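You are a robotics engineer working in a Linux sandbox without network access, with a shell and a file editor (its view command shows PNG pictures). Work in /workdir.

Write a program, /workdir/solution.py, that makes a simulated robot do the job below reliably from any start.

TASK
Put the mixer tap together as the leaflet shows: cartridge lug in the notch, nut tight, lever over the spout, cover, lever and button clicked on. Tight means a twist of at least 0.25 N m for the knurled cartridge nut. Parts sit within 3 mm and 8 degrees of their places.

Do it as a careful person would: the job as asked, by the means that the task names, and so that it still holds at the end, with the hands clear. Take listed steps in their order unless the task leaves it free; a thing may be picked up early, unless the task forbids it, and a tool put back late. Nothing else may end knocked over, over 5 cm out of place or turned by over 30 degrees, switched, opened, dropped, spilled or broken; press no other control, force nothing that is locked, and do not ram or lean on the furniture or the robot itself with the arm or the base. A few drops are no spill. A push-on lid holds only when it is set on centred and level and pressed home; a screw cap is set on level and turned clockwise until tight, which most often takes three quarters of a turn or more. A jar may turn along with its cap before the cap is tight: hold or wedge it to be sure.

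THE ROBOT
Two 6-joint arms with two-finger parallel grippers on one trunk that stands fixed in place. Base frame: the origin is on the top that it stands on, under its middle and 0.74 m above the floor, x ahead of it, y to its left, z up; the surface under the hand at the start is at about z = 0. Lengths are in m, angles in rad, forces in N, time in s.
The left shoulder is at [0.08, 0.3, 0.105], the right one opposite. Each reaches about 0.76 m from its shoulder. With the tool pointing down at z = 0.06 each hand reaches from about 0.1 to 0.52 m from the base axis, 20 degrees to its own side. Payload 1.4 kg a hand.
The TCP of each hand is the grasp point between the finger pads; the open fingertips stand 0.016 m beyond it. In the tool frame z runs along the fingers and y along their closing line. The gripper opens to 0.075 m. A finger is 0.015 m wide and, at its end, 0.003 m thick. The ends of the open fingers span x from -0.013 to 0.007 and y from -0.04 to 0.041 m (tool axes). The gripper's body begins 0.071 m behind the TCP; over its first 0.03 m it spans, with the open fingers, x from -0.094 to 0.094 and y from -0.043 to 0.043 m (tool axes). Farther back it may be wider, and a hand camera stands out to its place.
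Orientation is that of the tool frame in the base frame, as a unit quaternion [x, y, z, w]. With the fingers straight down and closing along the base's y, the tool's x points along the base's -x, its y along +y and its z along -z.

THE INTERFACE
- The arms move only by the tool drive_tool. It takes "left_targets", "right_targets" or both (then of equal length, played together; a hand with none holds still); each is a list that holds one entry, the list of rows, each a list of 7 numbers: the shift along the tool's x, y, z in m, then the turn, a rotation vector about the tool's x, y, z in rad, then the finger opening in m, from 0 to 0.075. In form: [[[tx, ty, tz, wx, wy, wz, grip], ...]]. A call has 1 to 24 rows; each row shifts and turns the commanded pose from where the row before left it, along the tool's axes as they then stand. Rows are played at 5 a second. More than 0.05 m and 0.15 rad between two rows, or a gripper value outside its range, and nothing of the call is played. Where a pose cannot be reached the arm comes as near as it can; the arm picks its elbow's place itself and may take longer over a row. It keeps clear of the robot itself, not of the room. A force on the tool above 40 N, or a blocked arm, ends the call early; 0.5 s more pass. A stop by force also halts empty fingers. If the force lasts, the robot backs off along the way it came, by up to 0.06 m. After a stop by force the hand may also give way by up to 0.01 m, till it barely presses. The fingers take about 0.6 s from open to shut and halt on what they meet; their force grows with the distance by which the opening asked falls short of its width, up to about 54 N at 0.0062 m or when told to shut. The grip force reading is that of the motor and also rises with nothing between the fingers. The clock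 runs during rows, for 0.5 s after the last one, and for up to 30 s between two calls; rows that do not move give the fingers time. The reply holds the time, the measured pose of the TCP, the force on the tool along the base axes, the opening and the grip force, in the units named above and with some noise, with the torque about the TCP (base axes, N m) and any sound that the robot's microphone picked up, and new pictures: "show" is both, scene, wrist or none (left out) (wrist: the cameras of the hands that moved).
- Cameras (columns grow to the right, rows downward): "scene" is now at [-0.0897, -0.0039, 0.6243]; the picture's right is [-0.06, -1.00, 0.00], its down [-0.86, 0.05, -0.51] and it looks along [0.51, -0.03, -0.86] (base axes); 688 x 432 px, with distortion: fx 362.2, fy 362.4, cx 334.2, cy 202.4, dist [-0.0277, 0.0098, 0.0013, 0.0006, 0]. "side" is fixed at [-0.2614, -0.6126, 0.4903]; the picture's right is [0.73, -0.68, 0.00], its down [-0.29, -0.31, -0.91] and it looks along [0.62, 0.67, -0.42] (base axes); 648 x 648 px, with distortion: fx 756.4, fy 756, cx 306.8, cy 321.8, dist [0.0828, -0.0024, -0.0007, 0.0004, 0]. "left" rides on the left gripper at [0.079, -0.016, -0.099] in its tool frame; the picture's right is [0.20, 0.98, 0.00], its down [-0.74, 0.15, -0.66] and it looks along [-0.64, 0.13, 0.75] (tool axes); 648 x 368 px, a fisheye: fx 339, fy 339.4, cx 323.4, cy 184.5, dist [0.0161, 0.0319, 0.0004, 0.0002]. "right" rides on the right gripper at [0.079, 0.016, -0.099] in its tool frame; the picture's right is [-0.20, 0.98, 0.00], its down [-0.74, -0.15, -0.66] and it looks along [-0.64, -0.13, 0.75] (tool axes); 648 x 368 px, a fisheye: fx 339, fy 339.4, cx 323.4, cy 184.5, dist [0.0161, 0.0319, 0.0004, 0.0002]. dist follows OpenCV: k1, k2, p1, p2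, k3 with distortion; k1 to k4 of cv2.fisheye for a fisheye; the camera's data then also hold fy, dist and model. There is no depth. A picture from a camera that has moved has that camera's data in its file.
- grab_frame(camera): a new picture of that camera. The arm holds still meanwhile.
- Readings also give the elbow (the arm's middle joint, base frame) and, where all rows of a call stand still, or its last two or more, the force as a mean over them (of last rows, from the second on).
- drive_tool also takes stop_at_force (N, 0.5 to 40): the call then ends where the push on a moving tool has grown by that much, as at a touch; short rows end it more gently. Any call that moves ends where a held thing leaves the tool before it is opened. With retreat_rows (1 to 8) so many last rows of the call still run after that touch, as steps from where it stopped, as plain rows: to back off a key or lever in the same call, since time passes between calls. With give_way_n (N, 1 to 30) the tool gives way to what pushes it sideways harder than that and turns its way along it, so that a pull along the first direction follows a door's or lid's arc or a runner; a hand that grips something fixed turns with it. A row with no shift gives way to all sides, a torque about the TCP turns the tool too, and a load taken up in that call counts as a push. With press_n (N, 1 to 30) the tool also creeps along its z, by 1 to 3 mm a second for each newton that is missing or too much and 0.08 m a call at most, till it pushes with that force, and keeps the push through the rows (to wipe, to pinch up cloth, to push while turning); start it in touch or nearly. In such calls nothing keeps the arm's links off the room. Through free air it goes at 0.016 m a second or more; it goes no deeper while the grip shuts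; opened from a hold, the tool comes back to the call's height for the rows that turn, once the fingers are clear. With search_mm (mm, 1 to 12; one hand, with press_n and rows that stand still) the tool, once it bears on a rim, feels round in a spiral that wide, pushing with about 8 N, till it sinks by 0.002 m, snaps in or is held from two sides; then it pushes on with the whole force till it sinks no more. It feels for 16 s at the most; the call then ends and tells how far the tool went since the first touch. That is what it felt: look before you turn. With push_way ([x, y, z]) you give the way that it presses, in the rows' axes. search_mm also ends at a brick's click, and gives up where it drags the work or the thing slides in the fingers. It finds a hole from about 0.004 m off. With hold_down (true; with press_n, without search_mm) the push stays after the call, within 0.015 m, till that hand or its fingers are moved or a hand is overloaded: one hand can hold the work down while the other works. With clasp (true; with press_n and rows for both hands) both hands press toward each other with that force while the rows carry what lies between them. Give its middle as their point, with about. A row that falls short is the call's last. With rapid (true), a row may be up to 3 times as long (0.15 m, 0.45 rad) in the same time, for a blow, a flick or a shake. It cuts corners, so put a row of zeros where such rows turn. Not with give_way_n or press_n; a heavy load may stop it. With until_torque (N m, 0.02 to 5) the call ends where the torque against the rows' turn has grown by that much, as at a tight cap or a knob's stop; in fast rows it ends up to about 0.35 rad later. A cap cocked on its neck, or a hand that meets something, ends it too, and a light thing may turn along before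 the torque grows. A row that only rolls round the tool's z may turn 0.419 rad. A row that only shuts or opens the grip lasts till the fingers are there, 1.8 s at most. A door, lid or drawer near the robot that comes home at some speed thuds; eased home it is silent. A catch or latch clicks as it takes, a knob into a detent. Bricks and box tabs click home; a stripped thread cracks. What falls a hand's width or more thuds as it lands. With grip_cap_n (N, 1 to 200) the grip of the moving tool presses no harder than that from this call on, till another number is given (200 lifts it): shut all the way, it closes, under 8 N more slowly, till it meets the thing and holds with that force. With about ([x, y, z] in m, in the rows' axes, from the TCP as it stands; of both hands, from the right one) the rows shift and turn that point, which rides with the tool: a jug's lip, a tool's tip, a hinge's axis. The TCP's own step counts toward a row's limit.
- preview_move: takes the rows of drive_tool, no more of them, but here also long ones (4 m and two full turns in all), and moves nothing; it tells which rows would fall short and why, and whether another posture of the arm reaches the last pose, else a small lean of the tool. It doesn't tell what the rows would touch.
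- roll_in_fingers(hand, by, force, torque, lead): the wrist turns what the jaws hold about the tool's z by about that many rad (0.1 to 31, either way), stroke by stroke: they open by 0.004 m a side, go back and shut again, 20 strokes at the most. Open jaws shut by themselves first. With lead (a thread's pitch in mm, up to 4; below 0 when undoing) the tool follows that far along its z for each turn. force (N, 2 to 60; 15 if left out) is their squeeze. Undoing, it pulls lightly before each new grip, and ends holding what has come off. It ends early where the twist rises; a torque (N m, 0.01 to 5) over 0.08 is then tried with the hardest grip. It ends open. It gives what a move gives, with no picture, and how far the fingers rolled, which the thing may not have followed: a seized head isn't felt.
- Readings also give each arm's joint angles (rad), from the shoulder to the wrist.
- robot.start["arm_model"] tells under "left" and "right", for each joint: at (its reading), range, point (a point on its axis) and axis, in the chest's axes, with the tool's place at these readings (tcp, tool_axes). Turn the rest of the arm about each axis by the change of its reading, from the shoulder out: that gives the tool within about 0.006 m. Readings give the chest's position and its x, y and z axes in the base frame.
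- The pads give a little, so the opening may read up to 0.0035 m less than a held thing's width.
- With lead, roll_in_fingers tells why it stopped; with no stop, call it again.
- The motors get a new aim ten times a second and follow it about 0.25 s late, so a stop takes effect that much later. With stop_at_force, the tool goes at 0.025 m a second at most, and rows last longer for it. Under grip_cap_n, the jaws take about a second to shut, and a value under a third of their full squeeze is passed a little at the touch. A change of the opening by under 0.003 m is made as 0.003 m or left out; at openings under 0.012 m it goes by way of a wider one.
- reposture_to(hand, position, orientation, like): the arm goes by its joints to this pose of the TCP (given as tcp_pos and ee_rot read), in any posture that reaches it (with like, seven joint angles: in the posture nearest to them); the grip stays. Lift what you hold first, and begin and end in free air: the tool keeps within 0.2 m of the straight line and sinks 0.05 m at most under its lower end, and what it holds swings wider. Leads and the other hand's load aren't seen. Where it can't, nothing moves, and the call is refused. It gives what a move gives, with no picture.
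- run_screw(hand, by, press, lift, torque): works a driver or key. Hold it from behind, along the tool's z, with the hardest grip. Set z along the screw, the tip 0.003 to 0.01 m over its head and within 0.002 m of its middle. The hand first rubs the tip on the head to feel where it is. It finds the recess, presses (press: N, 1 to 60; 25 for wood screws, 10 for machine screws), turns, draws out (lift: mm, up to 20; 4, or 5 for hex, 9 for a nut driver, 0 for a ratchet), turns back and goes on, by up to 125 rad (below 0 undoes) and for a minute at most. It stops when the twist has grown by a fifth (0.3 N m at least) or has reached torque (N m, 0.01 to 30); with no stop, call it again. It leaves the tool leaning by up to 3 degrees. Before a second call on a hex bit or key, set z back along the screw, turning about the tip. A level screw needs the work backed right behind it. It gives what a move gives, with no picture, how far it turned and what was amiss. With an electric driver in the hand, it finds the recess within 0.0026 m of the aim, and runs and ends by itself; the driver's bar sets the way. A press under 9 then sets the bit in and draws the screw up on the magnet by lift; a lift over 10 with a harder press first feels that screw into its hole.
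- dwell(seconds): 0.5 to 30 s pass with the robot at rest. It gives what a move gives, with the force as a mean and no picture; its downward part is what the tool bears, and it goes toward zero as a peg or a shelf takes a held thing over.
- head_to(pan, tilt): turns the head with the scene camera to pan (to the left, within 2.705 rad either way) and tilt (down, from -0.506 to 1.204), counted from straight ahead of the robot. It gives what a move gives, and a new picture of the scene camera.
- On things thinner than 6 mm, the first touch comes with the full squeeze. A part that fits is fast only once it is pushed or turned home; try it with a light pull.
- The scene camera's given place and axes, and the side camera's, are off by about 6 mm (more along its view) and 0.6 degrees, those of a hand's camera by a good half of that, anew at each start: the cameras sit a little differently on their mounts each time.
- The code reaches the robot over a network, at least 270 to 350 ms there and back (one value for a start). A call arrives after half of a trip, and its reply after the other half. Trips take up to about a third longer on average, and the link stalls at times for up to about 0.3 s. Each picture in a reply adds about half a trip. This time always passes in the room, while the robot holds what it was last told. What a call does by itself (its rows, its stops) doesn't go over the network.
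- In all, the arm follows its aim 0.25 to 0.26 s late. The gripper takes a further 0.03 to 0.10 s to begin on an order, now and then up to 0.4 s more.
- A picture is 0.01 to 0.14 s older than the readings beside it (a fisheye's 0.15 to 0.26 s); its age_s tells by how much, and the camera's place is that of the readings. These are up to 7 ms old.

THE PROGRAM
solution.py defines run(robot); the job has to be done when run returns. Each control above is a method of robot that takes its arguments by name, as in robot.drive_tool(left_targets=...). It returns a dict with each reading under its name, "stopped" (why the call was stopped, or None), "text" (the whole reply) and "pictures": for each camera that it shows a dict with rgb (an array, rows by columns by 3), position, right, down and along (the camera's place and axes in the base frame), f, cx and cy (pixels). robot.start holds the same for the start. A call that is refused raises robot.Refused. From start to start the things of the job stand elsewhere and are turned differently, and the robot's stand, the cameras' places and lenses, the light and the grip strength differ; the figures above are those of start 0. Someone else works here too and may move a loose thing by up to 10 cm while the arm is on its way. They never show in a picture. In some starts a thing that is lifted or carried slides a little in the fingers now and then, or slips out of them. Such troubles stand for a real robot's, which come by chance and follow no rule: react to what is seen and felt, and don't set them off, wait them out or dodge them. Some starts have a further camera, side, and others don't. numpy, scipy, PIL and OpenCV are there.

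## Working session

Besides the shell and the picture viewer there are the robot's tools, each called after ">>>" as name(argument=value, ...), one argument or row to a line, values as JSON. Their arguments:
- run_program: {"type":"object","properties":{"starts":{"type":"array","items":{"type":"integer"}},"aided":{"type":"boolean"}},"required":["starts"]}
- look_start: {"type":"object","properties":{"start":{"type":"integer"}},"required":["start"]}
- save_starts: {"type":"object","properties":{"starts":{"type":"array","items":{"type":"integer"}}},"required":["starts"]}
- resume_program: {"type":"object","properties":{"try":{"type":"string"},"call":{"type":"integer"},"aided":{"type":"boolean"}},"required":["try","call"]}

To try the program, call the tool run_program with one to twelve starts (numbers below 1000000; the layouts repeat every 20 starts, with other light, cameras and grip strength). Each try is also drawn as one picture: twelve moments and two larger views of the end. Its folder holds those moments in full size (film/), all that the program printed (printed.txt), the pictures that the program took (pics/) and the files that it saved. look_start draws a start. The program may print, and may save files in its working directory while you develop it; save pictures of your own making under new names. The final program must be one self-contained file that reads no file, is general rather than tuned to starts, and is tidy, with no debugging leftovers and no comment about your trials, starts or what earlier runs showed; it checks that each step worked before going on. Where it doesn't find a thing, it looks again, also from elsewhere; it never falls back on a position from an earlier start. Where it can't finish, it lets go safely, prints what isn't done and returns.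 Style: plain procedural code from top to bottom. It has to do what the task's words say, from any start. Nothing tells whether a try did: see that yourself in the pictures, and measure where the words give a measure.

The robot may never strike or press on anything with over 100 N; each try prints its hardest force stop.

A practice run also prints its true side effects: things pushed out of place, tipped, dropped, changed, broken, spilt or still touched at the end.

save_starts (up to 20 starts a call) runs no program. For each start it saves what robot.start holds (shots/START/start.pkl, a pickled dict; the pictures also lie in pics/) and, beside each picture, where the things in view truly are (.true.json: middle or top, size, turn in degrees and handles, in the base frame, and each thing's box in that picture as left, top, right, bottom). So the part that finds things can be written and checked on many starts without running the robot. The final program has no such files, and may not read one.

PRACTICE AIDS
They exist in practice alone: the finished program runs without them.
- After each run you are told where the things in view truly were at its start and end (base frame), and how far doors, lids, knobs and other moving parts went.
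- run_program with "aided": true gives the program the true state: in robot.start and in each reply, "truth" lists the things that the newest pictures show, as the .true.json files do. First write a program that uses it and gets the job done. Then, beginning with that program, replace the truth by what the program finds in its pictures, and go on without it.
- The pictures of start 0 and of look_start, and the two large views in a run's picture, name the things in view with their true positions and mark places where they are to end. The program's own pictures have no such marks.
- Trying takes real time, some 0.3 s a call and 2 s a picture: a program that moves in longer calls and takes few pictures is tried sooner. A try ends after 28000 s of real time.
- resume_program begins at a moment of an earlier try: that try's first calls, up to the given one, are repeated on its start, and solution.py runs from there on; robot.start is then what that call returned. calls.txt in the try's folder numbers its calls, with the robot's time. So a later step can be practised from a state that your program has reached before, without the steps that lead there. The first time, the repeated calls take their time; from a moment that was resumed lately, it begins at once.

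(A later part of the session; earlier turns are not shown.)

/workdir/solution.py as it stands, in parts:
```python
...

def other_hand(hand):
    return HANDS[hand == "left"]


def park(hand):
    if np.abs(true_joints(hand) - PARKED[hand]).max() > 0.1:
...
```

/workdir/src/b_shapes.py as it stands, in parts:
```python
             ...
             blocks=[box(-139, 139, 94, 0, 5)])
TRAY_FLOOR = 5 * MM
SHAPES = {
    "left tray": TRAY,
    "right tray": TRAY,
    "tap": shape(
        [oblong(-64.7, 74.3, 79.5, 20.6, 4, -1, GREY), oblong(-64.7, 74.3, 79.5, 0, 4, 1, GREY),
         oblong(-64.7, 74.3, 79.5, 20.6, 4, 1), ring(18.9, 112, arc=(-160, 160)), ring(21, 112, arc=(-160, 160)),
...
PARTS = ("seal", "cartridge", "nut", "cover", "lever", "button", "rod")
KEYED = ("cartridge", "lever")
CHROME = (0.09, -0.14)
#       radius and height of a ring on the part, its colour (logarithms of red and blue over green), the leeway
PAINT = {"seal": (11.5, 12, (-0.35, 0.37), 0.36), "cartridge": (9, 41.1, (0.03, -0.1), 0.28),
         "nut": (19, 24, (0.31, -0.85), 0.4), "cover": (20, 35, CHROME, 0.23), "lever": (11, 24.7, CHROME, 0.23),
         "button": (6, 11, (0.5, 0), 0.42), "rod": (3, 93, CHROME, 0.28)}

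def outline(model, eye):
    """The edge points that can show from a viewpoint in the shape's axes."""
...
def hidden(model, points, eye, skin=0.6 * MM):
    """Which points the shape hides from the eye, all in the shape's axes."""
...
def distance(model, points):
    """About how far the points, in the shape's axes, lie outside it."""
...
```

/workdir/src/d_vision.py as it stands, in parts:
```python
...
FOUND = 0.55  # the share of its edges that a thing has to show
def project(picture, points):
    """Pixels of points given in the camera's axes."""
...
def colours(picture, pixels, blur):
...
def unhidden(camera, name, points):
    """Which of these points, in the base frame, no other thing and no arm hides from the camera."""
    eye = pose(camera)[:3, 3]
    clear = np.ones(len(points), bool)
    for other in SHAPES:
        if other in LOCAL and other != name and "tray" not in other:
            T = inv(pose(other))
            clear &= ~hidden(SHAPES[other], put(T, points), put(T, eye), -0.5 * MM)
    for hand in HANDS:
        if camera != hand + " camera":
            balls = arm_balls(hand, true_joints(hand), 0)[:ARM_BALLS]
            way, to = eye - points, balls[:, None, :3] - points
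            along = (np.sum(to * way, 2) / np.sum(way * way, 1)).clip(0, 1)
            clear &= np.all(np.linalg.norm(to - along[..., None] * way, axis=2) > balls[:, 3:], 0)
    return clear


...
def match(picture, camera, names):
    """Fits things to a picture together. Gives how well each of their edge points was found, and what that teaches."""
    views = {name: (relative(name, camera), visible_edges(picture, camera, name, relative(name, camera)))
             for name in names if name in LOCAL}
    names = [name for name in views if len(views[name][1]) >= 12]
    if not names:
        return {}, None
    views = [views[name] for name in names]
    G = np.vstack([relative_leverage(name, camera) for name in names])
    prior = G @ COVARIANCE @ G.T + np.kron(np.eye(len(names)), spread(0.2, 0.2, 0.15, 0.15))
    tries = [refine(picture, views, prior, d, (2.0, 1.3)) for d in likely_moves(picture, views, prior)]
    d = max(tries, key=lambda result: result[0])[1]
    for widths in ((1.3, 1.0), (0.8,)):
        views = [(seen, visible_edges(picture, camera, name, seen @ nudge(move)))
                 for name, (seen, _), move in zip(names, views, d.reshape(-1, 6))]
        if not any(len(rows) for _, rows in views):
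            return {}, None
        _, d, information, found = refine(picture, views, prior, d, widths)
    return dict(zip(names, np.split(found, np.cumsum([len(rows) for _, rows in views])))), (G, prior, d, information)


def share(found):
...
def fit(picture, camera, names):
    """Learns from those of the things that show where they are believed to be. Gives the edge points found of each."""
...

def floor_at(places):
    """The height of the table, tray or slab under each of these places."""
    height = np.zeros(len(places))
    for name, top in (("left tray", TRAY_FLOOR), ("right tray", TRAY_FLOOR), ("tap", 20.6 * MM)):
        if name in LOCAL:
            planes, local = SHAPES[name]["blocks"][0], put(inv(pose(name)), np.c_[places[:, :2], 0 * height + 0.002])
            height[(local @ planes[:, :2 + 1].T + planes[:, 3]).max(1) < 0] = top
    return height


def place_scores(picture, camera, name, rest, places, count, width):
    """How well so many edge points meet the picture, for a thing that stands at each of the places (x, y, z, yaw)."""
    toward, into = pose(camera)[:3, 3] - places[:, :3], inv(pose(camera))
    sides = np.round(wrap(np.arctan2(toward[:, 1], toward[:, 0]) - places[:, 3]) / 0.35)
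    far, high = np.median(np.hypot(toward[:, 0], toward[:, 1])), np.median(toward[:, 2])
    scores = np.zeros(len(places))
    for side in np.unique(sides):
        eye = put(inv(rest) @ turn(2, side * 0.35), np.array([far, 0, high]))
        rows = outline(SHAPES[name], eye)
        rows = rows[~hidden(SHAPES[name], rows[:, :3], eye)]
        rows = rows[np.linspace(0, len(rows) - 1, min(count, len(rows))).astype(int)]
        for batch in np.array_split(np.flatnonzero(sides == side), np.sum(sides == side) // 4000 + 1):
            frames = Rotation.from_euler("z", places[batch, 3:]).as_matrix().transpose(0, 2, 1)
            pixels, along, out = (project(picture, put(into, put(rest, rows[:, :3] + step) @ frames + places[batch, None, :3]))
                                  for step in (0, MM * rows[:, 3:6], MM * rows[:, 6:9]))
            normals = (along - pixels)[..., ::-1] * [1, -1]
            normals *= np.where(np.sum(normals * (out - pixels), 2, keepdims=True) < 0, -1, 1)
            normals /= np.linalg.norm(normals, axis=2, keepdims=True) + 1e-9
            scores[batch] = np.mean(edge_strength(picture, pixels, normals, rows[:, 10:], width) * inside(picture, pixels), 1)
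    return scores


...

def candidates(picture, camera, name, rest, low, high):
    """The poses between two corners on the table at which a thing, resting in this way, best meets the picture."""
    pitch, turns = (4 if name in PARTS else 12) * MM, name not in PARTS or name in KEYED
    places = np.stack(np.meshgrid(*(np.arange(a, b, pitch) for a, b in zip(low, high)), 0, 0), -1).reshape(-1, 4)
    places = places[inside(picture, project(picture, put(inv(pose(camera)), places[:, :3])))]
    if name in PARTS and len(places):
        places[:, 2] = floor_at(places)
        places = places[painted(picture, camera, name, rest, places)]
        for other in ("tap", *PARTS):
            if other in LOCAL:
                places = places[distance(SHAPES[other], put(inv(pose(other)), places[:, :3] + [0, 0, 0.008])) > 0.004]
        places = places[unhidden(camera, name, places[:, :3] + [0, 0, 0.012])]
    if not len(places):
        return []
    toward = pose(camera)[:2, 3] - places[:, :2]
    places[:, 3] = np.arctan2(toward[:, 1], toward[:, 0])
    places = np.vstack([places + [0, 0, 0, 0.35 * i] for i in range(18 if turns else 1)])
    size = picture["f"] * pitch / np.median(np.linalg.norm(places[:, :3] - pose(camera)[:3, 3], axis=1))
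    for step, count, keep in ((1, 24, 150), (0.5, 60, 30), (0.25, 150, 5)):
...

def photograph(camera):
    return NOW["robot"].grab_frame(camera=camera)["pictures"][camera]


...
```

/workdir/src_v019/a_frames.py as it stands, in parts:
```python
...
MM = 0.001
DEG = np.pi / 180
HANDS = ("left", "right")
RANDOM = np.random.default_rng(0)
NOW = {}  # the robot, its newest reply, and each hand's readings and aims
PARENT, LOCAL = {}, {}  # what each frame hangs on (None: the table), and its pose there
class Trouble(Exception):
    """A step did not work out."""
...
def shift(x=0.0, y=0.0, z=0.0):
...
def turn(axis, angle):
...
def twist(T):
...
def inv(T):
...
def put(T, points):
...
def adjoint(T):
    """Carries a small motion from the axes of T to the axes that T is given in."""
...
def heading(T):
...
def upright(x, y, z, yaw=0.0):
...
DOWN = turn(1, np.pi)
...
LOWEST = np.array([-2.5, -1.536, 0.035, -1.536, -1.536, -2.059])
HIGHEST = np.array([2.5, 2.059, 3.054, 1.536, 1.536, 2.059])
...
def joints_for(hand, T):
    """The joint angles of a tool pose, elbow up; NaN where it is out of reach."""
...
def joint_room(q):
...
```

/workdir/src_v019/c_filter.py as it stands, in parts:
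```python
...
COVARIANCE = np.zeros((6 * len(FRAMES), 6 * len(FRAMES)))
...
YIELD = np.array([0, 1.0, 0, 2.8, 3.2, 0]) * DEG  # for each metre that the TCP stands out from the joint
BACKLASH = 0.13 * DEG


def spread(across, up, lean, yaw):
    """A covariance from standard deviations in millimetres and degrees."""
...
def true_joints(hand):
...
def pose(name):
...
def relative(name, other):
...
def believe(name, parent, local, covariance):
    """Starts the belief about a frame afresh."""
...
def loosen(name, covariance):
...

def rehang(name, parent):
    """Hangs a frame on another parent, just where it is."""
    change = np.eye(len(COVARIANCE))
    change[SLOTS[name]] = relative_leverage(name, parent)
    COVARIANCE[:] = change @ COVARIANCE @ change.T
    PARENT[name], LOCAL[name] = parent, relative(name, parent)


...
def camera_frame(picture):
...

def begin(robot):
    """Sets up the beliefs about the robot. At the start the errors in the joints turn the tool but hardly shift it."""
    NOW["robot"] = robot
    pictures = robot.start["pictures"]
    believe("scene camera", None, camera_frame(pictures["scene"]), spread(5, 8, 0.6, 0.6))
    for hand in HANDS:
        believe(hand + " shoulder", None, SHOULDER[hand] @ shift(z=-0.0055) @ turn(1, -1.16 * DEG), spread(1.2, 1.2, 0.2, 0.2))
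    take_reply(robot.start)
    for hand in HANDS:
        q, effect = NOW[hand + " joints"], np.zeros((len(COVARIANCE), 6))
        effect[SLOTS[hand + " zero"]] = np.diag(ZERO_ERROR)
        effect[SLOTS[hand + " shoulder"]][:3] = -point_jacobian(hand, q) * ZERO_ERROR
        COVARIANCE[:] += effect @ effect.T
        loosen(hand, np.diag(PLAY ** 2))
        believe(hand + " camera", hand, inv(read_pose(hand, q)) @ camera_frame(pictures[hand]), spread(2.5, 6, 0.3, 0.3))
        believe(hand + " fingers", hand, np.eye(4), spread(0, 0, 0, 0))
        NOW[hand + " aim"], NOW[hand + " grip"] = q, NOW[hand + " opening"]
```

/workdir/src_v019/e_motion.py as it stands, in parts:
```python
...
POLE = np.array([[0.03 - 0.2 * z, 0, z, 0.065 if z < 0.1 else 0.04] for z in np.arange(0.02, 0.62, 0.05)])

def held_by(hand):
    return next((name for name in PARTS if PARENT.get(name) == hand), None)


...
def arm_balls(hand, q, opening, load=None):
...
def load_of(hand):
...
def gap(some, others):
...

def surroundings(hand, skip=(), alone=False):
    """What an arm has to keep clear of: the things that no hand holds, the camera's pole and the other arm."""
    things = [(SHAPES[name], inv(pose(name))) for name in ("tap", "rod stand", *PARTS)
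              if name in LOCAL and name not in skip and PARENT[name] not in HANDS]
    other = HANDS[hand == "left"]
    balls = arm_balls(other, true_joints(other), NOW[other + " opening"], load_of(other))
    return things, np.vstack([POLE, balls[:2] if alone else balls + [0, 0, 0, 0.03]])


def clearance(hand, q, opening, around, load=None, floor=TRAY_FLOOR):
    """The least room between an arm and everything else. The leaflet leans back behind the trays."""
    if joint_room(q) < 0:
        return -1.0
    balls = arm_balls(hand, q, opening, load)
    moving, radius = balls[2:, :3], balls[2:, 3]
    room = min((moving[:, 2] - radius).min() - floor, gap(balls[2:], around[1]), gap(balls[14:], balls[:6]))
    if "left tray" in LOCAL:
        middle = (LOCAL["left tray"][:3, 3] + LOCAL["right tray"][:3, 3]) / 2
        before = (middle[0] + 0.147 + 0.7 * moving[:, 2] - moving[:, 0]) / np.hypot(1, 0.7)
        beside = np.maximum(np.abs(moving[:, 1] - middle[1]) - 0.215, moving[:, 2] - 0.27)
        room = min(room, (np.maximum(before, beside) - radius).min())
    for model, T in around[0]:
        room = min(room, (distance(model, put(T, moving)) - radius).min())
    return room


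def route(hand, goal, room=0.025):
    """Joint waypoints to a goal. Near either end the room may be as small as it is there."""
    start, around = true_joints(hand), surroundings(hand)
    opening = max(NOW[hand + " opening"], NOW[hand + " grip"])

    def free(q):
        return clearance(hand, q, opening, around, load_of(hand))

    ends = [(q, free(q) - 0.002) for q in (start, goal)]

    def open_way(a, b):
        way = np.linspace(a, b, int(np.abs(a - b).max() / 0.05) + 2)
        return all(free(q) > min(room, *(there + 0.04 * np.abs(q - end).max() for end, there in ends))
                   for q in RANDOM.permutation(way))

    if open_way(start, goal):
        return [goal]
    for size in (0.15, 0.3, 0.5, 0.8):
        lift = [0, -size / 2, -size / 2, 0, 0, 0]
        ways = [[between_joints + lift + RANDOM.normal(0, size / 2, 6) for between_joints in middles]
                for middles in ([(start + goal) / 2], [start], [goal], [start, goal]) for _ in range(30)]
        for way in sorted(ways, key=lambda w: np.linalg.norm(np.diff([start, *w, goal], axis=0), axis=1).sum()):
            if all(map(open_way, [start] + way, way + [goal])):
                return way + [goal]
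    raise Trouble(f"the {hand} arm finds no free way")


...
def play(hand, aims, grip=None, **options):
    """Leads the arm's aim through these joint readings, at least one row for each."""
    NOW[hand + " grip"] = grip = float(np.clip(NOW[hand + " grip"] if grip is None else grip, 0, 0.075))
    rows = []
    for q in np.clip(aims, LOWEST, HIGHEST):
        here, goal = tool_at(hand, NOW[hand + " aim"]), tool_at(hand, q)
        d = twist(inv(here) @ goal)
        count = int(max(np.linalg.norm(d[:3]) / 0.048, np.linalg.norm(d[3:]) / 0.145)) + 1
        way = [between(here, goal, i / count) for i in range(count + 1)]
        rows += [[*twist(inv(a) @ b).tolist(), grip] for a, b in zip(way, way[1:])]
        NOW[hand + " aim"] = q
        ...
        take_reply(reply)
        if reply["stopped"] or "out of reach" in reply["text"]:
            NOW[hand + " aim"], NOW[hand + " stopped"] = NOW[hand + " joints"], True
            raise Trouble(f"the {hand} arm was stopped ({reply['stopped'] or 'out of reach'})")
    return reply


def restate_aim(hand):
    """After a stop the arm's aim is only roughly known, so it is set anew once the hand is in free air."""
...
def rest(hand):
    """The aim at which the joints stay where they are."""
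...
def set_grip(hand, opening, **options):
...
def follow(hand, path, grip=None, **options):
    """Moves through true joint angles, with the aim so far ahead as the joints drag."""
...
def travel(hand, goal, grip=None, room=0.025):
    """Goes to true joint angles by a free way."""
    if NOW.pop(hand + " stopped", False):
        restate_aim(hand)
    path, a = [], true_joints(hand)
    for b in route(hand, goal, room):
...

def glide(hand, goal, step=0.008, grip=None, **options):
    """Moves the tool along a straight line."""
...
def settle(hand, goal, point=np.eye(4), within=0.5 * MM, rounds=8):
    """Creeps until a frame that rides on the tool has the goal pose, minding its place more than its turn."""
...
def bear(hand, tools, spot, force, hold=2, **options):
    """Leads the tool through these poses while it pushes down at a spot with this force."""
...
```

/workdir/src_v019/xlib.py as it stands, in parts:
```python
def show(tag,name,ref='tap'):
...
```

View /workdir/pics/m.png

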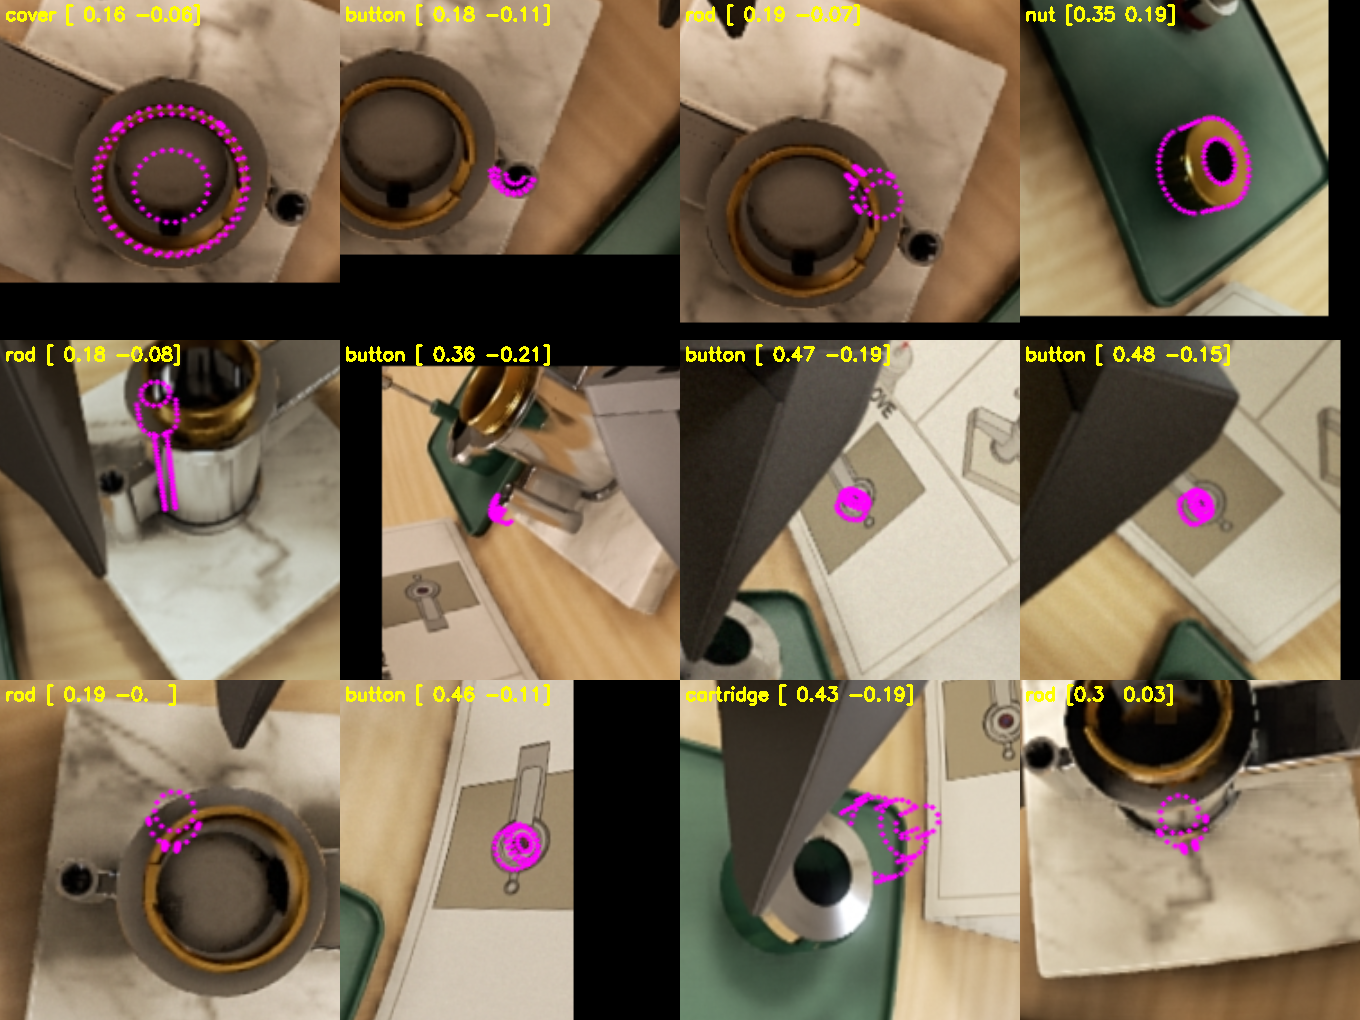

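```bash
cd /workdir; python3 - <<'E'
def sub(path,old,new):
    s=open(path).read(); assert s.count(old)==1,(path,old,s.count(old)); open(path,'w').write(s.replace(old,new))
def tail(path,start,new):
    s=open(path).read(); open(path,'w').write(s[:s.index(start)]+new)
# shapes
sub('src/b_shapes.py','''KEYED = ("cartridge", "lever")
''','''KEYED = ("cartridge", "lever")
TRAYS = ("left tray", "right tray")
THINGS = (*TRAYS, "tap", *PARTS)
''')
sub('src/b_shapes.py','"button": (6, 11, (0.5, 0), 0.42)','"button": (6, 11, (0.55, 0.05), 0.4)')
sub('src/b_shapes.py','TRAY_FLOOR = 5 * MM\n','TRAY_FLOOR, SLAB_TOP = 5 * MM, 20.6 * MM\n')
# filter
sub('src/c_filter.py','''def rehang(name, parent):''','''def missing(name):
    return pose(name)[2, 3] > 1


def lose(name):
    """Gives up the belief about a thing, but for the place near which to seek it."""
    LAST_SEEN[name] = pose(name)[:2, 3]
    believe(name, None, NOWHERE, 0)


def remember():
    return dict(PARENT), dict(LOCAL), COVARIANCE.copy()


def recall(beliefs):
    PARENT.update(beliefs[0])
    LOCAL.update(beliefs[1])
    COVARIANCE[:] = beliefs[2]


def rehang(name, parent):''')
sub('src/c_filter.py','''BACKLASH = 0.13 * DEG
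''','''BACKLASH = 0.13 * DEG
NOWHERE = shift(z=10)  # the pose of a thing that has not been found
LAST_SEEN = {}
''')
sub('src/c_filter.py','''    believe("scene camera", None, camera_frame(pictures["scene"]), spread(5, 8, 0.6, 0.6))
''','''    place_scene_camera(pictures["scene"])
    for name in (*THINGS, "rod stand"):
        believe(name, None, NOWHERE, 0)
''')
sub('src/c_filter.py','''def begin(robot):''','''def place_scene_camera(picture):
    believe("scene camera", None, camera_frame(picture), spread(5, 8, 0.6, 0.6))


def begin(robot):''')
sub('src/c_filter.py','''        NOW[hand + " aim"], NOW[hand + " grip"] = q, NOW[hand + " opening"]
''','''        NOW[hand + " aim"], NOW[hand + " grip"], NOW[hand + " views"] = q, NOW[hand + " opening"], [q]


''')
# vision
sub('src/d_vision.py','if other in LOCAL and other != name and "tray" not in other:','if other != name and other not in TRAYS and not missing(other):')
sub('src/d_vision.py','''             for name in names if name in LOCAL}''','''             for name in names if not missing(name)}''')
s=open('src/d_vision.py').read()
a=s.index('def floor_at('); b=s.index('def place_scores(')
s=s[:a]+'''def floor_at(places):
    """The height of the table, tray or slab under each of these places."""
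    height = np.zeros(len(places))
    for name, top in zip((*TRAYS, "tap"), (TRAY_FLOOR, TRAY_FLOOR, SLAB_TOP)):
        planes, local = SHAPES[name]["blocks"][0], put(inv(pose(name)), places[:, :3] * [1, 1, 0] + [0, 0, 0.002])
        height[(local @ planes[:, :3].T + planes[:, 3]).max(1) < 0] = top
    return height


def showing(name, eye):
    rows = outline(SHAPES[name], eye)
    return rows[~hidden(SHAPES[name], rows[:, :3], eye)]


'''+s[b:]
s=s.replace('''        eye = put(inv(rest) @ turn(2, side * 0.35), np.array([far, 0, high]))
        rows = outline(SHAPES[name], eye)
        rows = rows[~hidden(SHAPES[name], rows[:, :3], eye)]
''','''        rows = showing(name, put(inv(rest) @ turn(2, side * 0.35), np.array([far, 0, high])))
''')
s=s.replace('''def candidates(picture, camera, name, rest, low, high):
    """The poses between two corners on the table at which a thing, resting in this way, best meets the picture."""
    pitch, turns = (4 if name in PARTS else 12) * MM, name not in PARTS or name in KEYED
    places = np.stack(np.meshgrid(*(np.arange(a, b, pitch) for a, b in zip(low, high)), 0, 0), -1).reshape(-1, 4)
''','''def search_area(name):
    """The ranges of x and y in which a thing is sought: a tray on its side of the robot, the rest before the leaflet."""
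    if name in TRAYS:
        return (0.12, 0.6), (0, 0.55) if name == "left tray" else (-0.55, 0)
    x, y = NOW["leaflet"]
    return (0.07, x), (y - 0.45, y + 0.45)


def candidates(picture, camera, name, rest):
    """The poses at which a thing, resting in this way, best meets the picture."""
    pitch, turns = (4 if name in PARTS else 12) * MM, name not in PARTS or name in KEYED
    places = np.stack(np.meshgrid(*(np.arange(*ends, pitch) for ends in search_area(name)), 0, 0), -1).reshape(-1, 4)
''')
s=s.replace('''            if other in LOCAL:
                places = places[distance(''','''            places = places[distance(''')
s=s[:s.index('def photograph(')]+'''def suppose(name, T, across):
    """Believes a thing to stand at a pose, the rod with its stand. Gives the names of what stands there."""
    names = [name, "rod stand"] if name == "rod" else [name]
    for each in names:
        believe(each, None, T, spread(across, 0.3, 0.2, 6))
    return names


def search(picture, camera, name):
    """Seeks a missing thing all over a picture. In an unlikely place a part has to show more clearly to count."""
    beliefs, best = remember(), (0, None)
    for T in candidates(picture, camera, name, np.eye(4)):
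        likely = (name not in PARTS or floor_at(T[None, :3, 3])[0] == TRAY_FLOOR
                  or np.linalg.norm(T[:2, 3] - LAST_SEEN.get(name, np.inf)) < 0.12)
        names = suppose(name, T, 3)
        found = np.hstack([[], *match(picture, camera, names)[0].values()])
        whole = sum(len(showing(each, relative(camera, each)[:3, 3])) for each in names)
        worth = np.sum(found - 0.45) / whole - (0.16 if likely else 0.25)
        best = (worth, T) if worth > best[0] else best
        recall(beliefs)
    if best[1] is not None and share(fit(picture, camera, suppose(name, best[1], 40)).get(name, [])) < FOUND:
        recall(beliefs)


def track(picture, camera, name):
    """Fits a held part, which may have slid between the pads."""
    loosen(name, spread(0.2, 0.2, 0.3, 0.3))
    beliefs, firm = remember(), match(picture, camera, [name])[0].get(name, [])
    A = adjoint(inv(LOCAL[name]))
    loosen(name, A @ np.diag(np.array([5 * MM, 0.5 * MM, 5 * MM, 1 * DEG, 10 * DEG, 2 * DEG]) ** 2) @ A.T)
    if share(match(picture, camera, [name])[0].get(name, [])) < share(firm) + 0.04:
        recall(beliefs)
    return fit(picture, camera, [name])


def photograph(camera):
    return NOW["robot"].grab_frame(camera=camera)["pictures"][camera]


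def look(camera, needed=None, picture=None):
    """Learns from all that a picture shows, notes what is gone from its place and seeks what is missing.

    The thing that is needed has to show. Parts are too small for the scene camera to find.
    """
    picture, camera = picture or photograph(camera), camera + " camera"
    found = fit(picture, camera, [name for name in THINGS if PARENT[name] not in HANDS])
    for name in PARTS:
        if PARENT[name] in HANDS and camera == PARENT[name] + " camera":
            found.update(track(picture, camera, name))
    gone = []
    for name in THINGS:
        if PARENT[name] is None and not missing(name):
            edges = np.hstack([[], *(found[each] for each in found if name in (each, PARENT[each]))])
            in_view = len(edges) > 0.5 * len(showing(name, relative(camera, name)[:3, 3]))
            if share(edges) < (0.5 if name == needed else 0.35 * in_view):
                gone.append(name)
    for name in gone:
        lose(name)
    for name in THINGS:
        if PARENT[name] is None and missing(name) and (name not in PARTS or camera != "scene camera" and not missing("tap")):
            search(picture, camera, name)
        if name == TRAYS[-1] and not any(map(missing, TRAYS)):
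            NOW["leaflet"] = (pose(TRAYS[0]) + pose(TRAYS[1]))[:2, 3] / 2 + [0.147, 0]
        if "leaflet" not in NOW and name == TRAYS[-1]:
            break
    if needed in gone:
        raise Trouble(f"the {needed} is not where it was")
    return found


'''
open('src/d_vision.py','w').write(s)
# motion
s=open('src/e_motion.py').read()
a=s.index('def surroundings('); b=s.index('    if open_way(start, goal):')
s=s[:a]+'''def surroundings(hand, skip=(), alone=False):
    """What an arm has to keep clear of: the things that no hand holds, the camera's pole and the other arm."""
    things = [(SHAPES[name], inv(pose(name))) for name in ("tap", "rod stand", *PARTS)
              if name not in skip and PARENT[name] not in HANDS]
    other = other_hand(hand)
    balls = arm_balls(other, true_joints(other), NOW[other + " opening"], load_of(other))
    return things, np.vstack([POLE, balls[:2] if alone else balls + [0, 0, 0, 0.03]])


def safe_floor():
    """The height that the hands keep above: that of the tallest thing whose place is not known."""
    return 0.1 if missing("tap") or missing("rod stand") else 0.06 if any(map(missing, PARTS)) else TRAY_FLOOR


def clearance(hand, q, opening, around, load=None, floor=0.0):
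    """The room between an arm and the floor, the robot, the leaflet that leans back behind the trays, and each thing."""
    balls = arm_balls(hand, q, opening, load)
    moving, radius = balls[2:, :3], balls[2:, 3]
    x, y = NOW.get("leaflet", (1, 0))
    before = (x + 0.7 * moving[:, 2] - moving[:, 0]) / np.hypot(1, 0.7)
    beside = np.maximum(np.abs(moving[:, 1] - y) - 0.215, moving[:, 2] - 0.27)
    return np.array([(moving[:, 2] - radius).min() - floor, gap(balls[2:], around[1]), gap(balls[14:], balls[:6]),
                     (np.maximum(before, beside) - radius).min(),
                     *((distance(model, put(T, moving)) - radius).min() for model, T in around[0])])


def route(hand, goal, room=0.025):
    """Joint waypoints to a goal. Near either end the room may be as small as it is there."""
    start, around, floor = true_joints(hand), surroundings(hand), safe_floor()
    opening = max(NOW[hand + " opening"], NOW[hand + " grip"])

    def free(q):
        return clearance(hand, q, opening, around, load_of(hand), floor)

    def needed(q):
        return np.minimum(room, np.minimum(*(there + 0.04 * np.abs(q - end).max() for end, there in ends)))

    def open_way(a, b):
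        way = np.linspace(a, b, int(np.abs(a - b).max() / 0.05) + 2)
        return all(np.all(free(q) > needed(q)) for q in RANDOM.permutation(way))

    ends = [(q, free(q) - 0.002) for q in (start, goal)]
'''+s[b:]
s=s.replace('''        ways = [[between_joints + lift + RANDOM.normal(0, size / 2, 6) for between_joints in middles]
''','''        ways = [[np.clip(q + lift + RANDOM.normal(0, size / 2, 6), LOWEST + 0.1, HIGHEST - 0.1) for q in middles]
''')
s=s.replace('''def held_by(hand):''','''def other_hand(hand):
    return HANDS[hand == "left"]


def held_by(hand):''').replace('PARENT.get(name) == hand','PARENT[name] == hand')
s=s.replace('''        if reply["stopped"] or "out of reach" in reply["text"]:
            NOW[hand + " aim"], NOW[hand + " stopped"] = NOW[hand + " joints"], True
            raise Trouble(f"the {hand} arm was stopped ({reply['stopped'] or 'out of reach'})")
''','''        name, stopped = held_by(hand), reply["stopped"] or "out of reach" in reply["text"]
        if stopped:
            NOW[hand + " aim"], NOW[hand + " stopped"] = NOW[hand + " joints"], True
        if name and NOW[hand + " opening"] < 0.003:
            lose(name)
            raise Trouble(f"the {name} slipped out of the fingers")
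        if stopped:
            raise Trouble(f"the {hand} arm was stopped ({reply['stopped'] or 'out of reach'})")
''')
s=s.replace('''    """Goes to true joint angles by a free way."""
''','''    """Goes to true joint angles by a free way."""
    if joint_room(goal) < -0.1:
        raise Trouble(f"the {hand} arm cannot reach there")
''')
open('src/e_motion.py','w').write(s)
E
cat > src/f_plan.py <<'E'
# ---------------------------------------------------------------- choosing grips and views

def by_part(*values, unit=MM):
    return {name: np.multiply(value, unit) for name, value in zip(PARTS, values)}


#                  seal, cartridge, nut, cover, lever, button, rod
TIPS = by_part(5.5, 29, 8, 12, 7, 3, 82)  # the height of the fingertips on the part
WIDTH = by_part(33.6, 24.4, 50, 57.2, 42, 18.6, 13.4)  # its width there
SQUEEZE = by_part(25, 30, 25, 200, 200, 200, 25, unit=1)  # the most that the fingers press on it, in newtons
RIM = by_part(112, 112, 154, 154, 154, 169, 72)  # the height on the tap at which its foot meets the first rim
RELEASE = by_part(108.5, 96, 107.5, 100, 138, 163, 58)  # that at which it is let go
SEAT = by_part(84, 96, 108, 100, 138, 163, 35)  # that at which it comes to rest
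TUBE = -44 * MM
PARKED = {hand: np.array([side * 0.35, -0.1, 1.1, 1.35, 0, 0]) for hand, side in zip(HANDS, (1, -1))}


def seat(name, height):
    """The pose on the tap of a part whose foot is at this height."""
    return shift(TUBE if name == "rod" else 0, 0, height)


def grip_frame(name, yaw, lean):
    """The pose of a leaning tool in the axes of the part that it holds."""
    height = TIPS[name] + 0.005 * np.sin(lean) + 0.006 * np.cos(lean)
    return upright(0, 0, height, yaw) @ turn(1, -lean) @ DOWN @ shift(-0.002, 0, -0.010)


def open_for(name, play_room):
    return min(WIDTH[name] + play_room, 0.075)


def ease(hand, tool, rise, opening, around):
    """How comfortably an arm holds a pose and rises from it: above 0 where it has room to spare."""
    joints = [joints_for(hand, shift(z=z) @ tool) for z in (0, rise)]
    room = (min(map(joint_room, joints)) - 0.07) / 0.23
    if room < -0.3:
        return -1.0
    free = (min(clearance(hand, q, opening, around, floor=-0.001).min() for q in joints) - 0.002) / 0.01
    low, high = sorted((min(room, 1), min(free, 1)))
    return low * (1 + 0.3 * max(high, 0))


def ease_to_take(hand, name, tool, around):
    return ease(hand, tool, 0.045, open_for(name, 0.026), around)


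def best_goal(hand, name, grip, goals, around):
    """The ease and the one of these poses at which a hand with this grip best lets a part go."""
    eases = [ease(hand, goal @ grip, RIM[name] + 0.015 - goal[2, 3] if goal[2, 3] > 0.03 else 0.045,
                  open_for(name, 0.012), around) for goal in goals]
    return max(eases), goals[int(np.argmax(eases))]


def turned_every_way(T):
    return [T @ turn(2, yaw * DEG) for yaw in range(0, 360, 10)]


def goals_on_tap(name):
    T = pose("tap") @ seat(name, RELEASE[name])
    return [T] if name in KEYED else turned_every_way(T)


def choose_grip(name, place, goals):
    """The worth, hand and grip that do best for bringing a part from a pose to one of the goals."""
    best = 0, None, None
    for hand in HANDS:
        around = surroundings(hand, skip=(name,), alone=True)
        for lean in np.arange(10, 56, 5) * DEG:
            put_ease = None
            for yaw in np.arange(0, 360, 10) * DEG:
                grip = grip_frame(name, yaw, lean)
                beside_blade = name != "lever" or abs(np.sin(yaw)) < 0.55
                take_ease = beside_blade and ease_to_take(hand, name, place @ grip, around)
                if take_ease > 0:
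                    if put_ease is None or name in KEYED:
                        put_ease = best_goal(hand, name, grip, goals, around)[0]
                    worth = min(take_ease, put_ease) + 0.1 * max(take_ease, put_ease) + 1 - lean
                    if put_ease > 0 and worth > best[0]:
                        best = worth, hand, grip
    return best


def free_spots(name):
    """For each tray, the place on it with the most room for a part."""
    spots = []
    for tray in TRAYS:
        grid = put(pose(tray), np.array([(x, y, 15) for x in (-50, -25, 0, 25, 50) for y in (-30, 0, 30)]) * MM)
        room = np.min([distance(model, put(T, grid)) for model, T in surroundings("left", skip=(name,))[0]], 0)
        best = np.argmax(np.minimum(room, 0.11) - 0.2 * np.linalg.norm(grid - pose(tray)[:3, 3], axis=1))
        spots.append(shift(*grid[best, :2], TRAY_FLOOR))
    return spots


def stopovers(name):
    """Poses on the trays from which a part can well be brought to the tap."""
    places = [spot @ turn(2, yaw * DEG) for spot in free_spots(name) for yaw in range(0, 360, 30 if name in KEYED else 360)]
    worths = [choose_grip(name, place, goals_on_tap(name))[0] for place in places]
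    places = [place for place, worth in zip(places, worths) if worth > 0.75 * max(worths)]
    return places if name in KEYED else [T for place in places for T in turned_every_way(place)]


def viewing_joints(hand, spot, away, worth):
    """Joint angles at which a hand's camera sees a spot past its fingers, from this far away.

    Among the poses with room around them it takes the one of most worth(way, q), `way` pointing to the camera.
    """
    around, floor, options = surroundings(hand), safe_floor(), []
    draws = RANDOM.uniform((-np.pi, 0.15, -1.5, 0.9, 0.05), (np.pi, 1.4, 1.5, 1.25, 0.3), (3000, 5))
    for bearing, height, roll, far, aside in draws:
        toward = upright(*spot, bearing) @ turn(1, np.pi / 2 + height) @ turn(2, np.pi / 2 + roll)
        q = joints_for(hand, toward @ shift(z=-far * away) @ turn(0, -aside) @ inv(LOCAL[hand + " camera"]))
        if joint_room(q) > 0.1:
            options.append((worth(-toward[:3, 2], q) - far, q))
    for _, q in sorted(options, key=lambda option: -option[0]):
        if clearance(hand, q, 0.075, around, floor=floor).min() > 0.03:
            return q
    raise Trouble(f"the {hand} hand finds no viewpoint")


E
cat > src/g_steps.py <<'E'
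# ---------------------------------------------------------------- looking about

def park(hand):
    if np.abs(true_joints(hand) - PARKED[hand]).max() > 0.1:
        travel(hand, PARKED[hand], 0 if held_by(hand) else 0.075)


def free_hand_near(spot):
    hand = HANDS[int(spot[1] < 0)]
    return other_hand(hand) if held_by(hand) else hand


def view(hand, spot, away=0.28, worth=None):
    """Takes a hand's camera to a viewpoint on a spot, by default one high up and unlike the last. Gives the picture."""
    def fresh(way, q):
        return way[2] + min(1.5, *(np.linalg.norm(q - before) for before in NOW[hand + " views"][-4:]))

    park(other_hand(hand))
    NOW[hand + " views"].append(viewing_joints(hand, spot, away, worth or fresh))
    travel(hand, NOW[hand + " views"][-1], 0.075, 0.035)
    return photograph(hand)


def find_trays_and_tap():
    """Looks with the scene camera; where that is not enough, with the arms out of the way and the head turned."""
    robot = NOW["robot"]
    look("scene")
    for pan in (0, 0.3, -0.3):
        if not any(map(missing, (*TRAYS, "tap"))):
            return
        for hand in HANDS:
            park(hand)
        picture = robot.head_to(pan=pan, tilt=0.95)["pictures"]["scene"]
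        place_scene_camera(picture)
        look("scene", picture=picture)
    if "leaflet" not in NOW:
        raise Trouble("the trays are not to be seen")


def calibrate():
    """Learns the errors of each arm from a few unlike views of its tray and of the tap."""
    find_trays_and_tap()
    for hand in HANDS:
        while len(NOW[hand + " views"]) < 4:
            name = "tap" if len(NOW[hand + " views"]) == 2 and not missing("tap") else hand + " tray"
            picture = view(hand, pose(name)[:3, 3])
            fit(picture, hand + " camera", [hand + " fingers"])
            look(hand, picture=picture)


def survey(needed):
    """Makes sure where everything is. What is missing is sought from new viewpoints, first where it was last seen."""
    find_trays_and_tap()
    middle = np.array([NOW["leaflet"][0] - 0.17, NOW["leaflet"][1]])
    for attempt in range(9):
        lost = [name for name in ("tap", *PARTS) if PARENT[name] is None and missing(name)]
        if not lost:
            return
        spot = middle + [0, (0.25, -0.25, 0)[attempt % 3]]
        if attempt < 3 and lost[0] in LAST_SEEN:
            spot = LAST_SEEN[lost[0]]
        elif attempt < 3 and lost[0] in PARTS:
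            spot = middle + [0, 0.25 if lost[0] in PARTS[:3] else -0.25]
        hand = free_hand_near(spot)
        look(hand, picture=view(hand, (*spot, 0.02)))
    for name in ("tap", needed):
        if missing(name):
            raise Trouble(f"the {name} is not to be found")


def find_lug():
    """Looks at the cartridge from one side after another till its black lug shows against the white."""
    angles, sides = np.arange(0, 360, 5) * DEG, []
    outward = np.c_[-np.cos(angles), -np.sin(angles), 0 * angles]

    def new_side(way, q):
        return min([way @ inward, *(np.linalg.norm(way - side) for side in sides)][bool(sides):]) - abs(way[2] - 0.7)

    for _ in range(6):
        spot = put(pose("cartridge"), np.array([0, 0, 0.02]))
        inward, hand = np.array([0, -np.sign(spot[1]), 0]), free_hand_near(spot)
        picture = view(hand, spot, 0.2, new_side)
        look(hand, "cartridge", picture)
        points, seen = outward * 0.0176 + [0, 0, 0.019], relative("cartridge", hand + " camera")
        way = inv(seen)[:3, 3] - points
        facing = np.sum(outward * way, 1) > 0.3 * np.linalg.norm(way, axis=1)
        facing &= unhidden(hand + " camera", "cartridge", put(pose("cartridge"), points))
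        light = colours(picture, project(picture, put(seen, points))[None], 0.7)[0].mean(1)
        dark = facing & (light < 0.4 * np.median(light[facing]) if facing.any() else False)
        if dark.sum() >= 3:
            turned = np.angle(np.exp(1j * angles[dark]).sum())
            believe("cartridge", PARENT["cartridge"], LOCAL["cartridge"] @ turn(2, turned), spread(5, 0.5, 0.5, 6))
            return look(hand, "cartridge", picture)
        towards = pose(hand + " camera")[:3, 3] - spot
        sides.append(towards / np.linalg.norm(towards))
    raise Trouble("the cartridge's lug is not to be seen")


# ---------------------------------------------------------------- handling a part

def rise(hand, height=0.045):
    glide(hand, shift(z=height) @ pose(hand), 0.012)


def reach_for(name, hand, grip):
    """Brings the open fingers round a part from above."""
    def tool(height):
        return shift(z=height) @ pose(name) @ grip

    needed = PARENT[name] or name
    park(other_hand(hand))
    travel(hand, joints_for(hand, tool(0.045)), open_for(name, 0.026))
    look(hand, needed)
    if missing(name) or ease_to_take(hand, name, tool(0), surroundings(hand, skip=(name,), alone=True)) < -0.3:
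        raise Trouble(f"there is no room to grip the {name}")
    glide(hand, tool(0))
    look(hand, needed)
    settle(hand, tool(0), within=1.0 * MM, rounds=4)


def fetch(name):
    """Picks a part up with a grip that leads to the tap, or else to a stopover."""
    if name == "cartridge":
        find_lug()
    _, hand, grip = choose_grip(name, pose(name), goals_on_tap(name))
    if hand is None:
        _, hand, grip = choose_grip(name, pose(name), stopovers(name) or goals_on_tap(name))
    if hand is None:
        raise Trouble(f"the {name} is out of reach")
    reach_for(name, hand, grip)
    set_grip(hand, 0, grip_cap_n=float(SQUEEZE[name]))
    if abs(NOW[hand + " opening"] - WIDTH[name] + 0.001) > 0.004:
        raise Trouble(f"the fingers missed the {name}")
    rehang(name, hand)
    LOCAL[name] = shift(y=-put(LOCAL[name], np.array([0, 0, TIPS[name] + 0.005]))[1]) @ LOCAL[name]
    loosen(name, spread(0.7, 0.4, 1.2, 1.5))
    rise(hand)
    look(hand)


def move_to(name, goal, within, rounds):
    """Creeps until a held part has this pose."""
    settle(PARENT[name], goal, LOCAL[name], within, rounds)


def tool_for(name, goal):
    return goal @ inv(LOCAL[name])


def let_go(name, parent, local, covariance):
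    """Opens the fingers and draws them up."""
    hand = PARENT[name]
    believe(name, parent, local, covariance)
    set_grip(hand, open_for(name, 0.014))
    rise(hand)


def set_down(name, goals):
    """Stands a held part on a tray."""
    hand = PARENT[name]
    comfort, goal = best_goal(hand, name, inv(LOCAL[name]), goals, surroundings(hand, alone=True))
    if comfort < -0.25:
        raise Trouble(f"there is no place to put the {name} down")
    park(other_hand(hand))
    travel(hand, joints_for(hand, tool_for(name, shift(z=0.045) @ goal)))
    look(hand)
    glide(hand, tool_for(name, shift(z=0.003) @ goal))
    move_to(name, goal, 1.0 * MM, 4)
    let_go(name, None, goal, spread(2, 0.3, 0.2, 3))
    look(hand, name)


# ---------------------------------------------------------------- fitting a part to the tap

#                  seal, cartridge, nut, cover, lever, button, rod
NARROWS = by_part([], [], [120], [131], [], [], [])  # heights short of a further narrow rim
TOUCH = by_part(108.5, 102.5, 107.5, 101, 138, 163, 58)  # the height down to which a part goes without a push
CLICKING = ("cover", "lever", "button")
NUT_PITCH, NUT_TRAVEL = 1.5 * MM, 4.5 * MM


def over_seat(name, height):
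    """The pose of a held part over its place, with its foot at this height. A round one keeps its yaw."""
    T = pose("tap") @ seat(name, height)
    return T if name in KEYED else T @ turn(2, heading(pose(name)) - heading(T))


def height_on_tap(name):
    return relative(name, "tap")[2, 3]


def line_up(name, height):
    """Brings a held part exactly over its place."""
    glide(PARENT[name], tool_for(name, over_seat(name, height)), 0.005)
    move_to(name, over_seat(name, height), 1.0 * MM, 3)
    look(PARENT[name], "tap")
    move_to(name, over_seat(name, height), 0.5 * MM, 6)


def lower(name):
    """Creeps down with a held part. Where it catches on a rim, it looks again and feels about with a light push."""
    hand, top = PARENT[name], height_on_tap(name)
    for height in np.linspace(top, TOUCH[name], int((top - TOUCH[name]) / 0.003) + 2)[1:]:
        move_to(name, over_seat(name, height), 0.7 * MM, 2)
        if height_on_tap(name) > height + 0.003:
            look(hand, "tap")
            move_to(name, over_seat(name, height), 0.7 * MM, 2)
        for radius in (1 * MM, 2 * MM, 3 * MM):
            if height_on_tap(name) > height + 0.003:
                goal = over_seat(name, height_on_tap(name))
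                circle = [shift(radius * np.cos(a), radius * np.sin(a)) @ goal for a in np.arange(11) * np.pi / 4]
                bear(hand, [tool_for(name, T) for T in circle + [goal]], goal[:3, 3], 4)
        if height_on_tap(name) > height + 0.003:
            raise Trouble(f"the {name} catches on the way in")


def push_home(name, forces, twists=(0, 0)):
    """Pushes a held part down ever harder, turning it by these degrees, till it clicks. Then it eases off, lest the
    arm spring forward when the fingers open."""
    hand, goal, clicked = PARENT[name], over_seat(name, height_on_tap(name)), False
    tools = [tool_for(name, goal @ turn(2, angle * DEG)) for angle in twists]
    try:
        for force in forces:
            clicked = "snap" in bear(hand, tools, goal[:3, 3], force)["text"]
            if clicked:
                break
    finally:
        bear(hand, tools[-1:], goal[:3, 3], force / 2, hold=0)
        bear(hand, tools[-1:], goal[:3, 3], 0)
    return clicked


def confirm(name, hand, height):
    """Sees that a part which has been let go sits at its place, from further viewpoints if need be."""
    picture = photograph(hand)
    for _ in range(4):
        look(hand, picture=picture)
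        if missing("tap"):
            survey(name)
        elif share(fit(picture, hand + " camera", [name]).get(name, [])) > FOUND:
            miss = twist(inv(seat(name, height)) @ LOCAL[name])
            if np.abs(miss[:3]).max() > 0.0025 or np.abs(miss[3:5 + (name in KEYED)]).max() > 7 * DEG:
                raise Trouble(f"the {name} does not sit right")
            return
        picture = view(hand, put(pose(name), np.array([0, 0, TIPS[name]])), 0.22)
    lose(name)
    raise Trouble(f"the {name} is not on the tap")


def fit_part(name):
    """Brings a part from wherever it is to its place on the tap."""
    survey(name)
    for regrip in (True, True, False):
        if PARENT[name] not in HANDS:
            fetch(name)
        hand = PARENT[name]
        comfort, goal = best_goal(hand, name, inv(LOCAL[name]), goals_on_tap(name), surroundings(hand, alone=True))
        if comfort > -0.25:
            break
        if not regrip:
            raise Trouble(f"no grip on the {name} leads to the tap")
        set_down(name, stopovers(name) or goals_on_tap(name))
    park(other_hand(hand))
    travel(hand, joints_for(hand, tool_for(name, shift(z=RIM[name] + 0.02 - RELEASE[name]) @ goal)))
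    look(hand, "tap")
    for height in (RIM[name] + 0.003, *NARROWS[name]):
        line_up(name, height)
    lower(name)
    if name == "cartridge":
        push_home(name, (8,), (0, 3, 5, 2, -2, -3, 0))
        if height_on_tap(name) > SEAT[name] + 0.005:
            push_home(name, (8,), (0, 3, 6, 9, 12, 6, 0, -3, -6, -9, -4, 0))
        push_home(name, (18, 22), (0, 3, 5, 2, -2, -3, 0))
    if name in CLICKING and not push_home(name, range(10, 41, 5)):
        raise Trouble(f"the {name} does not click")
    let_go(name, "tap", seat(name, SEAT[name]), spread(1, 3, 1.5, 4))
    confirm(name, hand, SEAT[name])


def twist_on_tap(hand):
    """The torque about the tap's axis that holds the hand back from turning clockwise."""
    reply, arm = NOW["reply"], pose(hand)[:3, 3] - pose("tap")[:3, 3]
    return reply[hand + "_ft_torque"][2] + np.cross(arm, reply[hand + "_wrist_force"])[2]


def nut_tool(yaw, lean):
    """The pose of a hand that holds the nut, as far down as it has been screwed."""
    height = SEAT["nut"] - min(NUT_PITCH * NOW["nut turned"] / (2 * np.pi), NUT_TRAVEL)
    return shift(*(pose("tap") @ seat("nut", height))[:3, 3]) @ grip_frame("nut", yaw, lean)


def longest_stroke():
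    """The hand, the lean and the first and last yaw of the longest stroke that an arm can make round the nut."""
    yaws, best = np.arange(150, -151, -5) * DEG, (0, None)
    for hand in HANDS:
        around = surroundings(hand, skip=("nut", "cartridge"), alone=True)
        for lean in np.arange(15, 46, 5) * DEG:
            start = 0
            for i, yaw in enumerate(yaws):
                if ease(hand, nut_tool(yaw, lean), -0.004, 0.066, around) < 0.05:
                    start = i + 1
                elif yaws[start] - yaw - 2 * lean + 2 > best[0]:
                    best = yaws[start] - yaw - 2 * lean + 2, (hand, lean, yaws[start], yaw)
    if best[1] is None or best[1][2] - best[1][3] < 0.5:
        raise Trouble("no arm has room to turn the nut")
    return best[1]


def screw_nut():
    """Runs the nut down in strokes of the whole arm about the tap's axis, the last of it in short steps till it is tight."""
    def hand_yaw():
        return heading(pose(hand) @ inv(grip_frame("nut", 0, lean)))

    def sweep(to):
        return [nut_tool(yaw, lean) for yaw in np.linspace(hand_yaw(), to, int(abs(hand_yaw() - to) / 0.13) + 2)]

    def regrip(yaw):
        play(hand, [rest(hand)], 0.066)
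        if NOW.pop(hand + " stopped", False):
            restate_aim(hand)
        follow(hand, [joints_for(hand, T) for T in sweep(yaw)[1:]])
        look(hand, "tap")
        settle(hand, nut_tool(yaw, lean), within=1.5 * MM, rounds=4)
        set_grip(hand, 0, grip_cap_n=200)
        if abs(NOW[hand + " opening"] - WIDTH["nut"]) > 0.004:
            raise Trouble("the fingers missed the nut")
        return hand_yaw()

    survey("nut")
    NOW.setdefault("nut turned", 0.0)
    hand, lean, first, last = longest_stroke()
    reach_for("nut", hand, inv(pose("nut")) @ nut_tool((first + last) / 2, lean))
    axis, free_run = pose("tap")[:3, 3], 2 * np.pi * (NUT_TRAVEL / NUT_PITCH - 0.25)
    stops, tight = 0, False
    while not tight:
        if NOW["nut turned"] > 2 * free_run:
            raise Trouble("the nut does not get tight")
        believe("nut", "tap", seat("nut", (inv(pose("tap")) @ nut_tool(0, 0) @ inv(grip_frame("nut", 0, 0)))[2, 3]),
                spread(0.5, 1.5, 0.5, 1))
        yaw = start = regrip(first)
        if NOW["nut turned"] < free_run - 0.3 and stops < 2:
            try:
                bear(hand, sweep(max(last, yaw - free_run + NOW["nut turned"])), axis, 1.5, hold=0, until_torque=0.6)
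            except Trouble:
                stops += 1
        else:
            twists = []
            while yaw > last + 0.1 and not tight:
                growth = twists[-1] - min(np.median(twists[:5]), 0.2) if twists else 0.1
                tight, step = growth > 0.45, (7 if growth < 0.1 else 1.5) * DEG
                if not tight:
                    bear(hand, [nut_tool(yaw, lean), nut_tool(yaw - step, lean)], axis, 1.5, hold=0)
                    yaw -= step
                    twists.append(twist_on_tap(hand))
        NOW["nut turned"] += start - hand_yaw()
    play(hand, [rest(hand)])
    play(hand, [rest(hand)] * 2, 0.066)
    believe("nut", "tap", seat("nut", SEAT["nut"] - NUT_TRAVEL), spread(1, 3, 1.5, 4))
    loosen("tap", spread(0.5, 0, 0, 1))
    rise(hand)
    confirm("nut", hand, SEAT["nut"] - NUT_TRAVEL)


# ---------------------------------------------------------------- the job

def back_off():
    """Takes the hands up from whatever they are at."""
    for hand in HANDS:
        room = clearance(hand, true_joints(hand), NOW[hand + " opening"], surroundings(hand), load_of(hand))
        if room.min() < 0.03:
            play(hand, [rest(hand)] * 2)
            if not held_by(hand):
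                set_grip(hand, NOW[hand + " opening"] + 0.014)
            rise(hand)


def persist(step, *arguments):
    """Tries a step till it works out, each time from where things then are."""
    for attempt in range(8):
        try:
            if attempt:
                back_off()
            return step(*arguments)
        except (Trouble, NOW["robot"].Refused) as trouble:
            last = trouble
    raise Trouble(last)


def clear_hands():
    for hand in HANDS:
        name = held_by(hand)
        if name:
            set_down(name, [T for spot in free_spots(name) for T in turned_every_way(spot)])
        park(hand)


def run(robot):
    begin(robot)
    to_do = list(PARTS)
    try:
        persist(calibrate)
        for name in PARTS:
            persist(fit_part, name)
            if name == "nut":
                persist(screw_nut)
            to_do.remove(name)
    except Trouble as trouble:
        print(f"Not done: {', '.join(to_do)}, since {trouble}.")
    try:
        persist(clear_hands)
    except Trouble as trouble:
        print(f"The hands are not clear, since {trouble}.")
E
```

```text
(no output)
```

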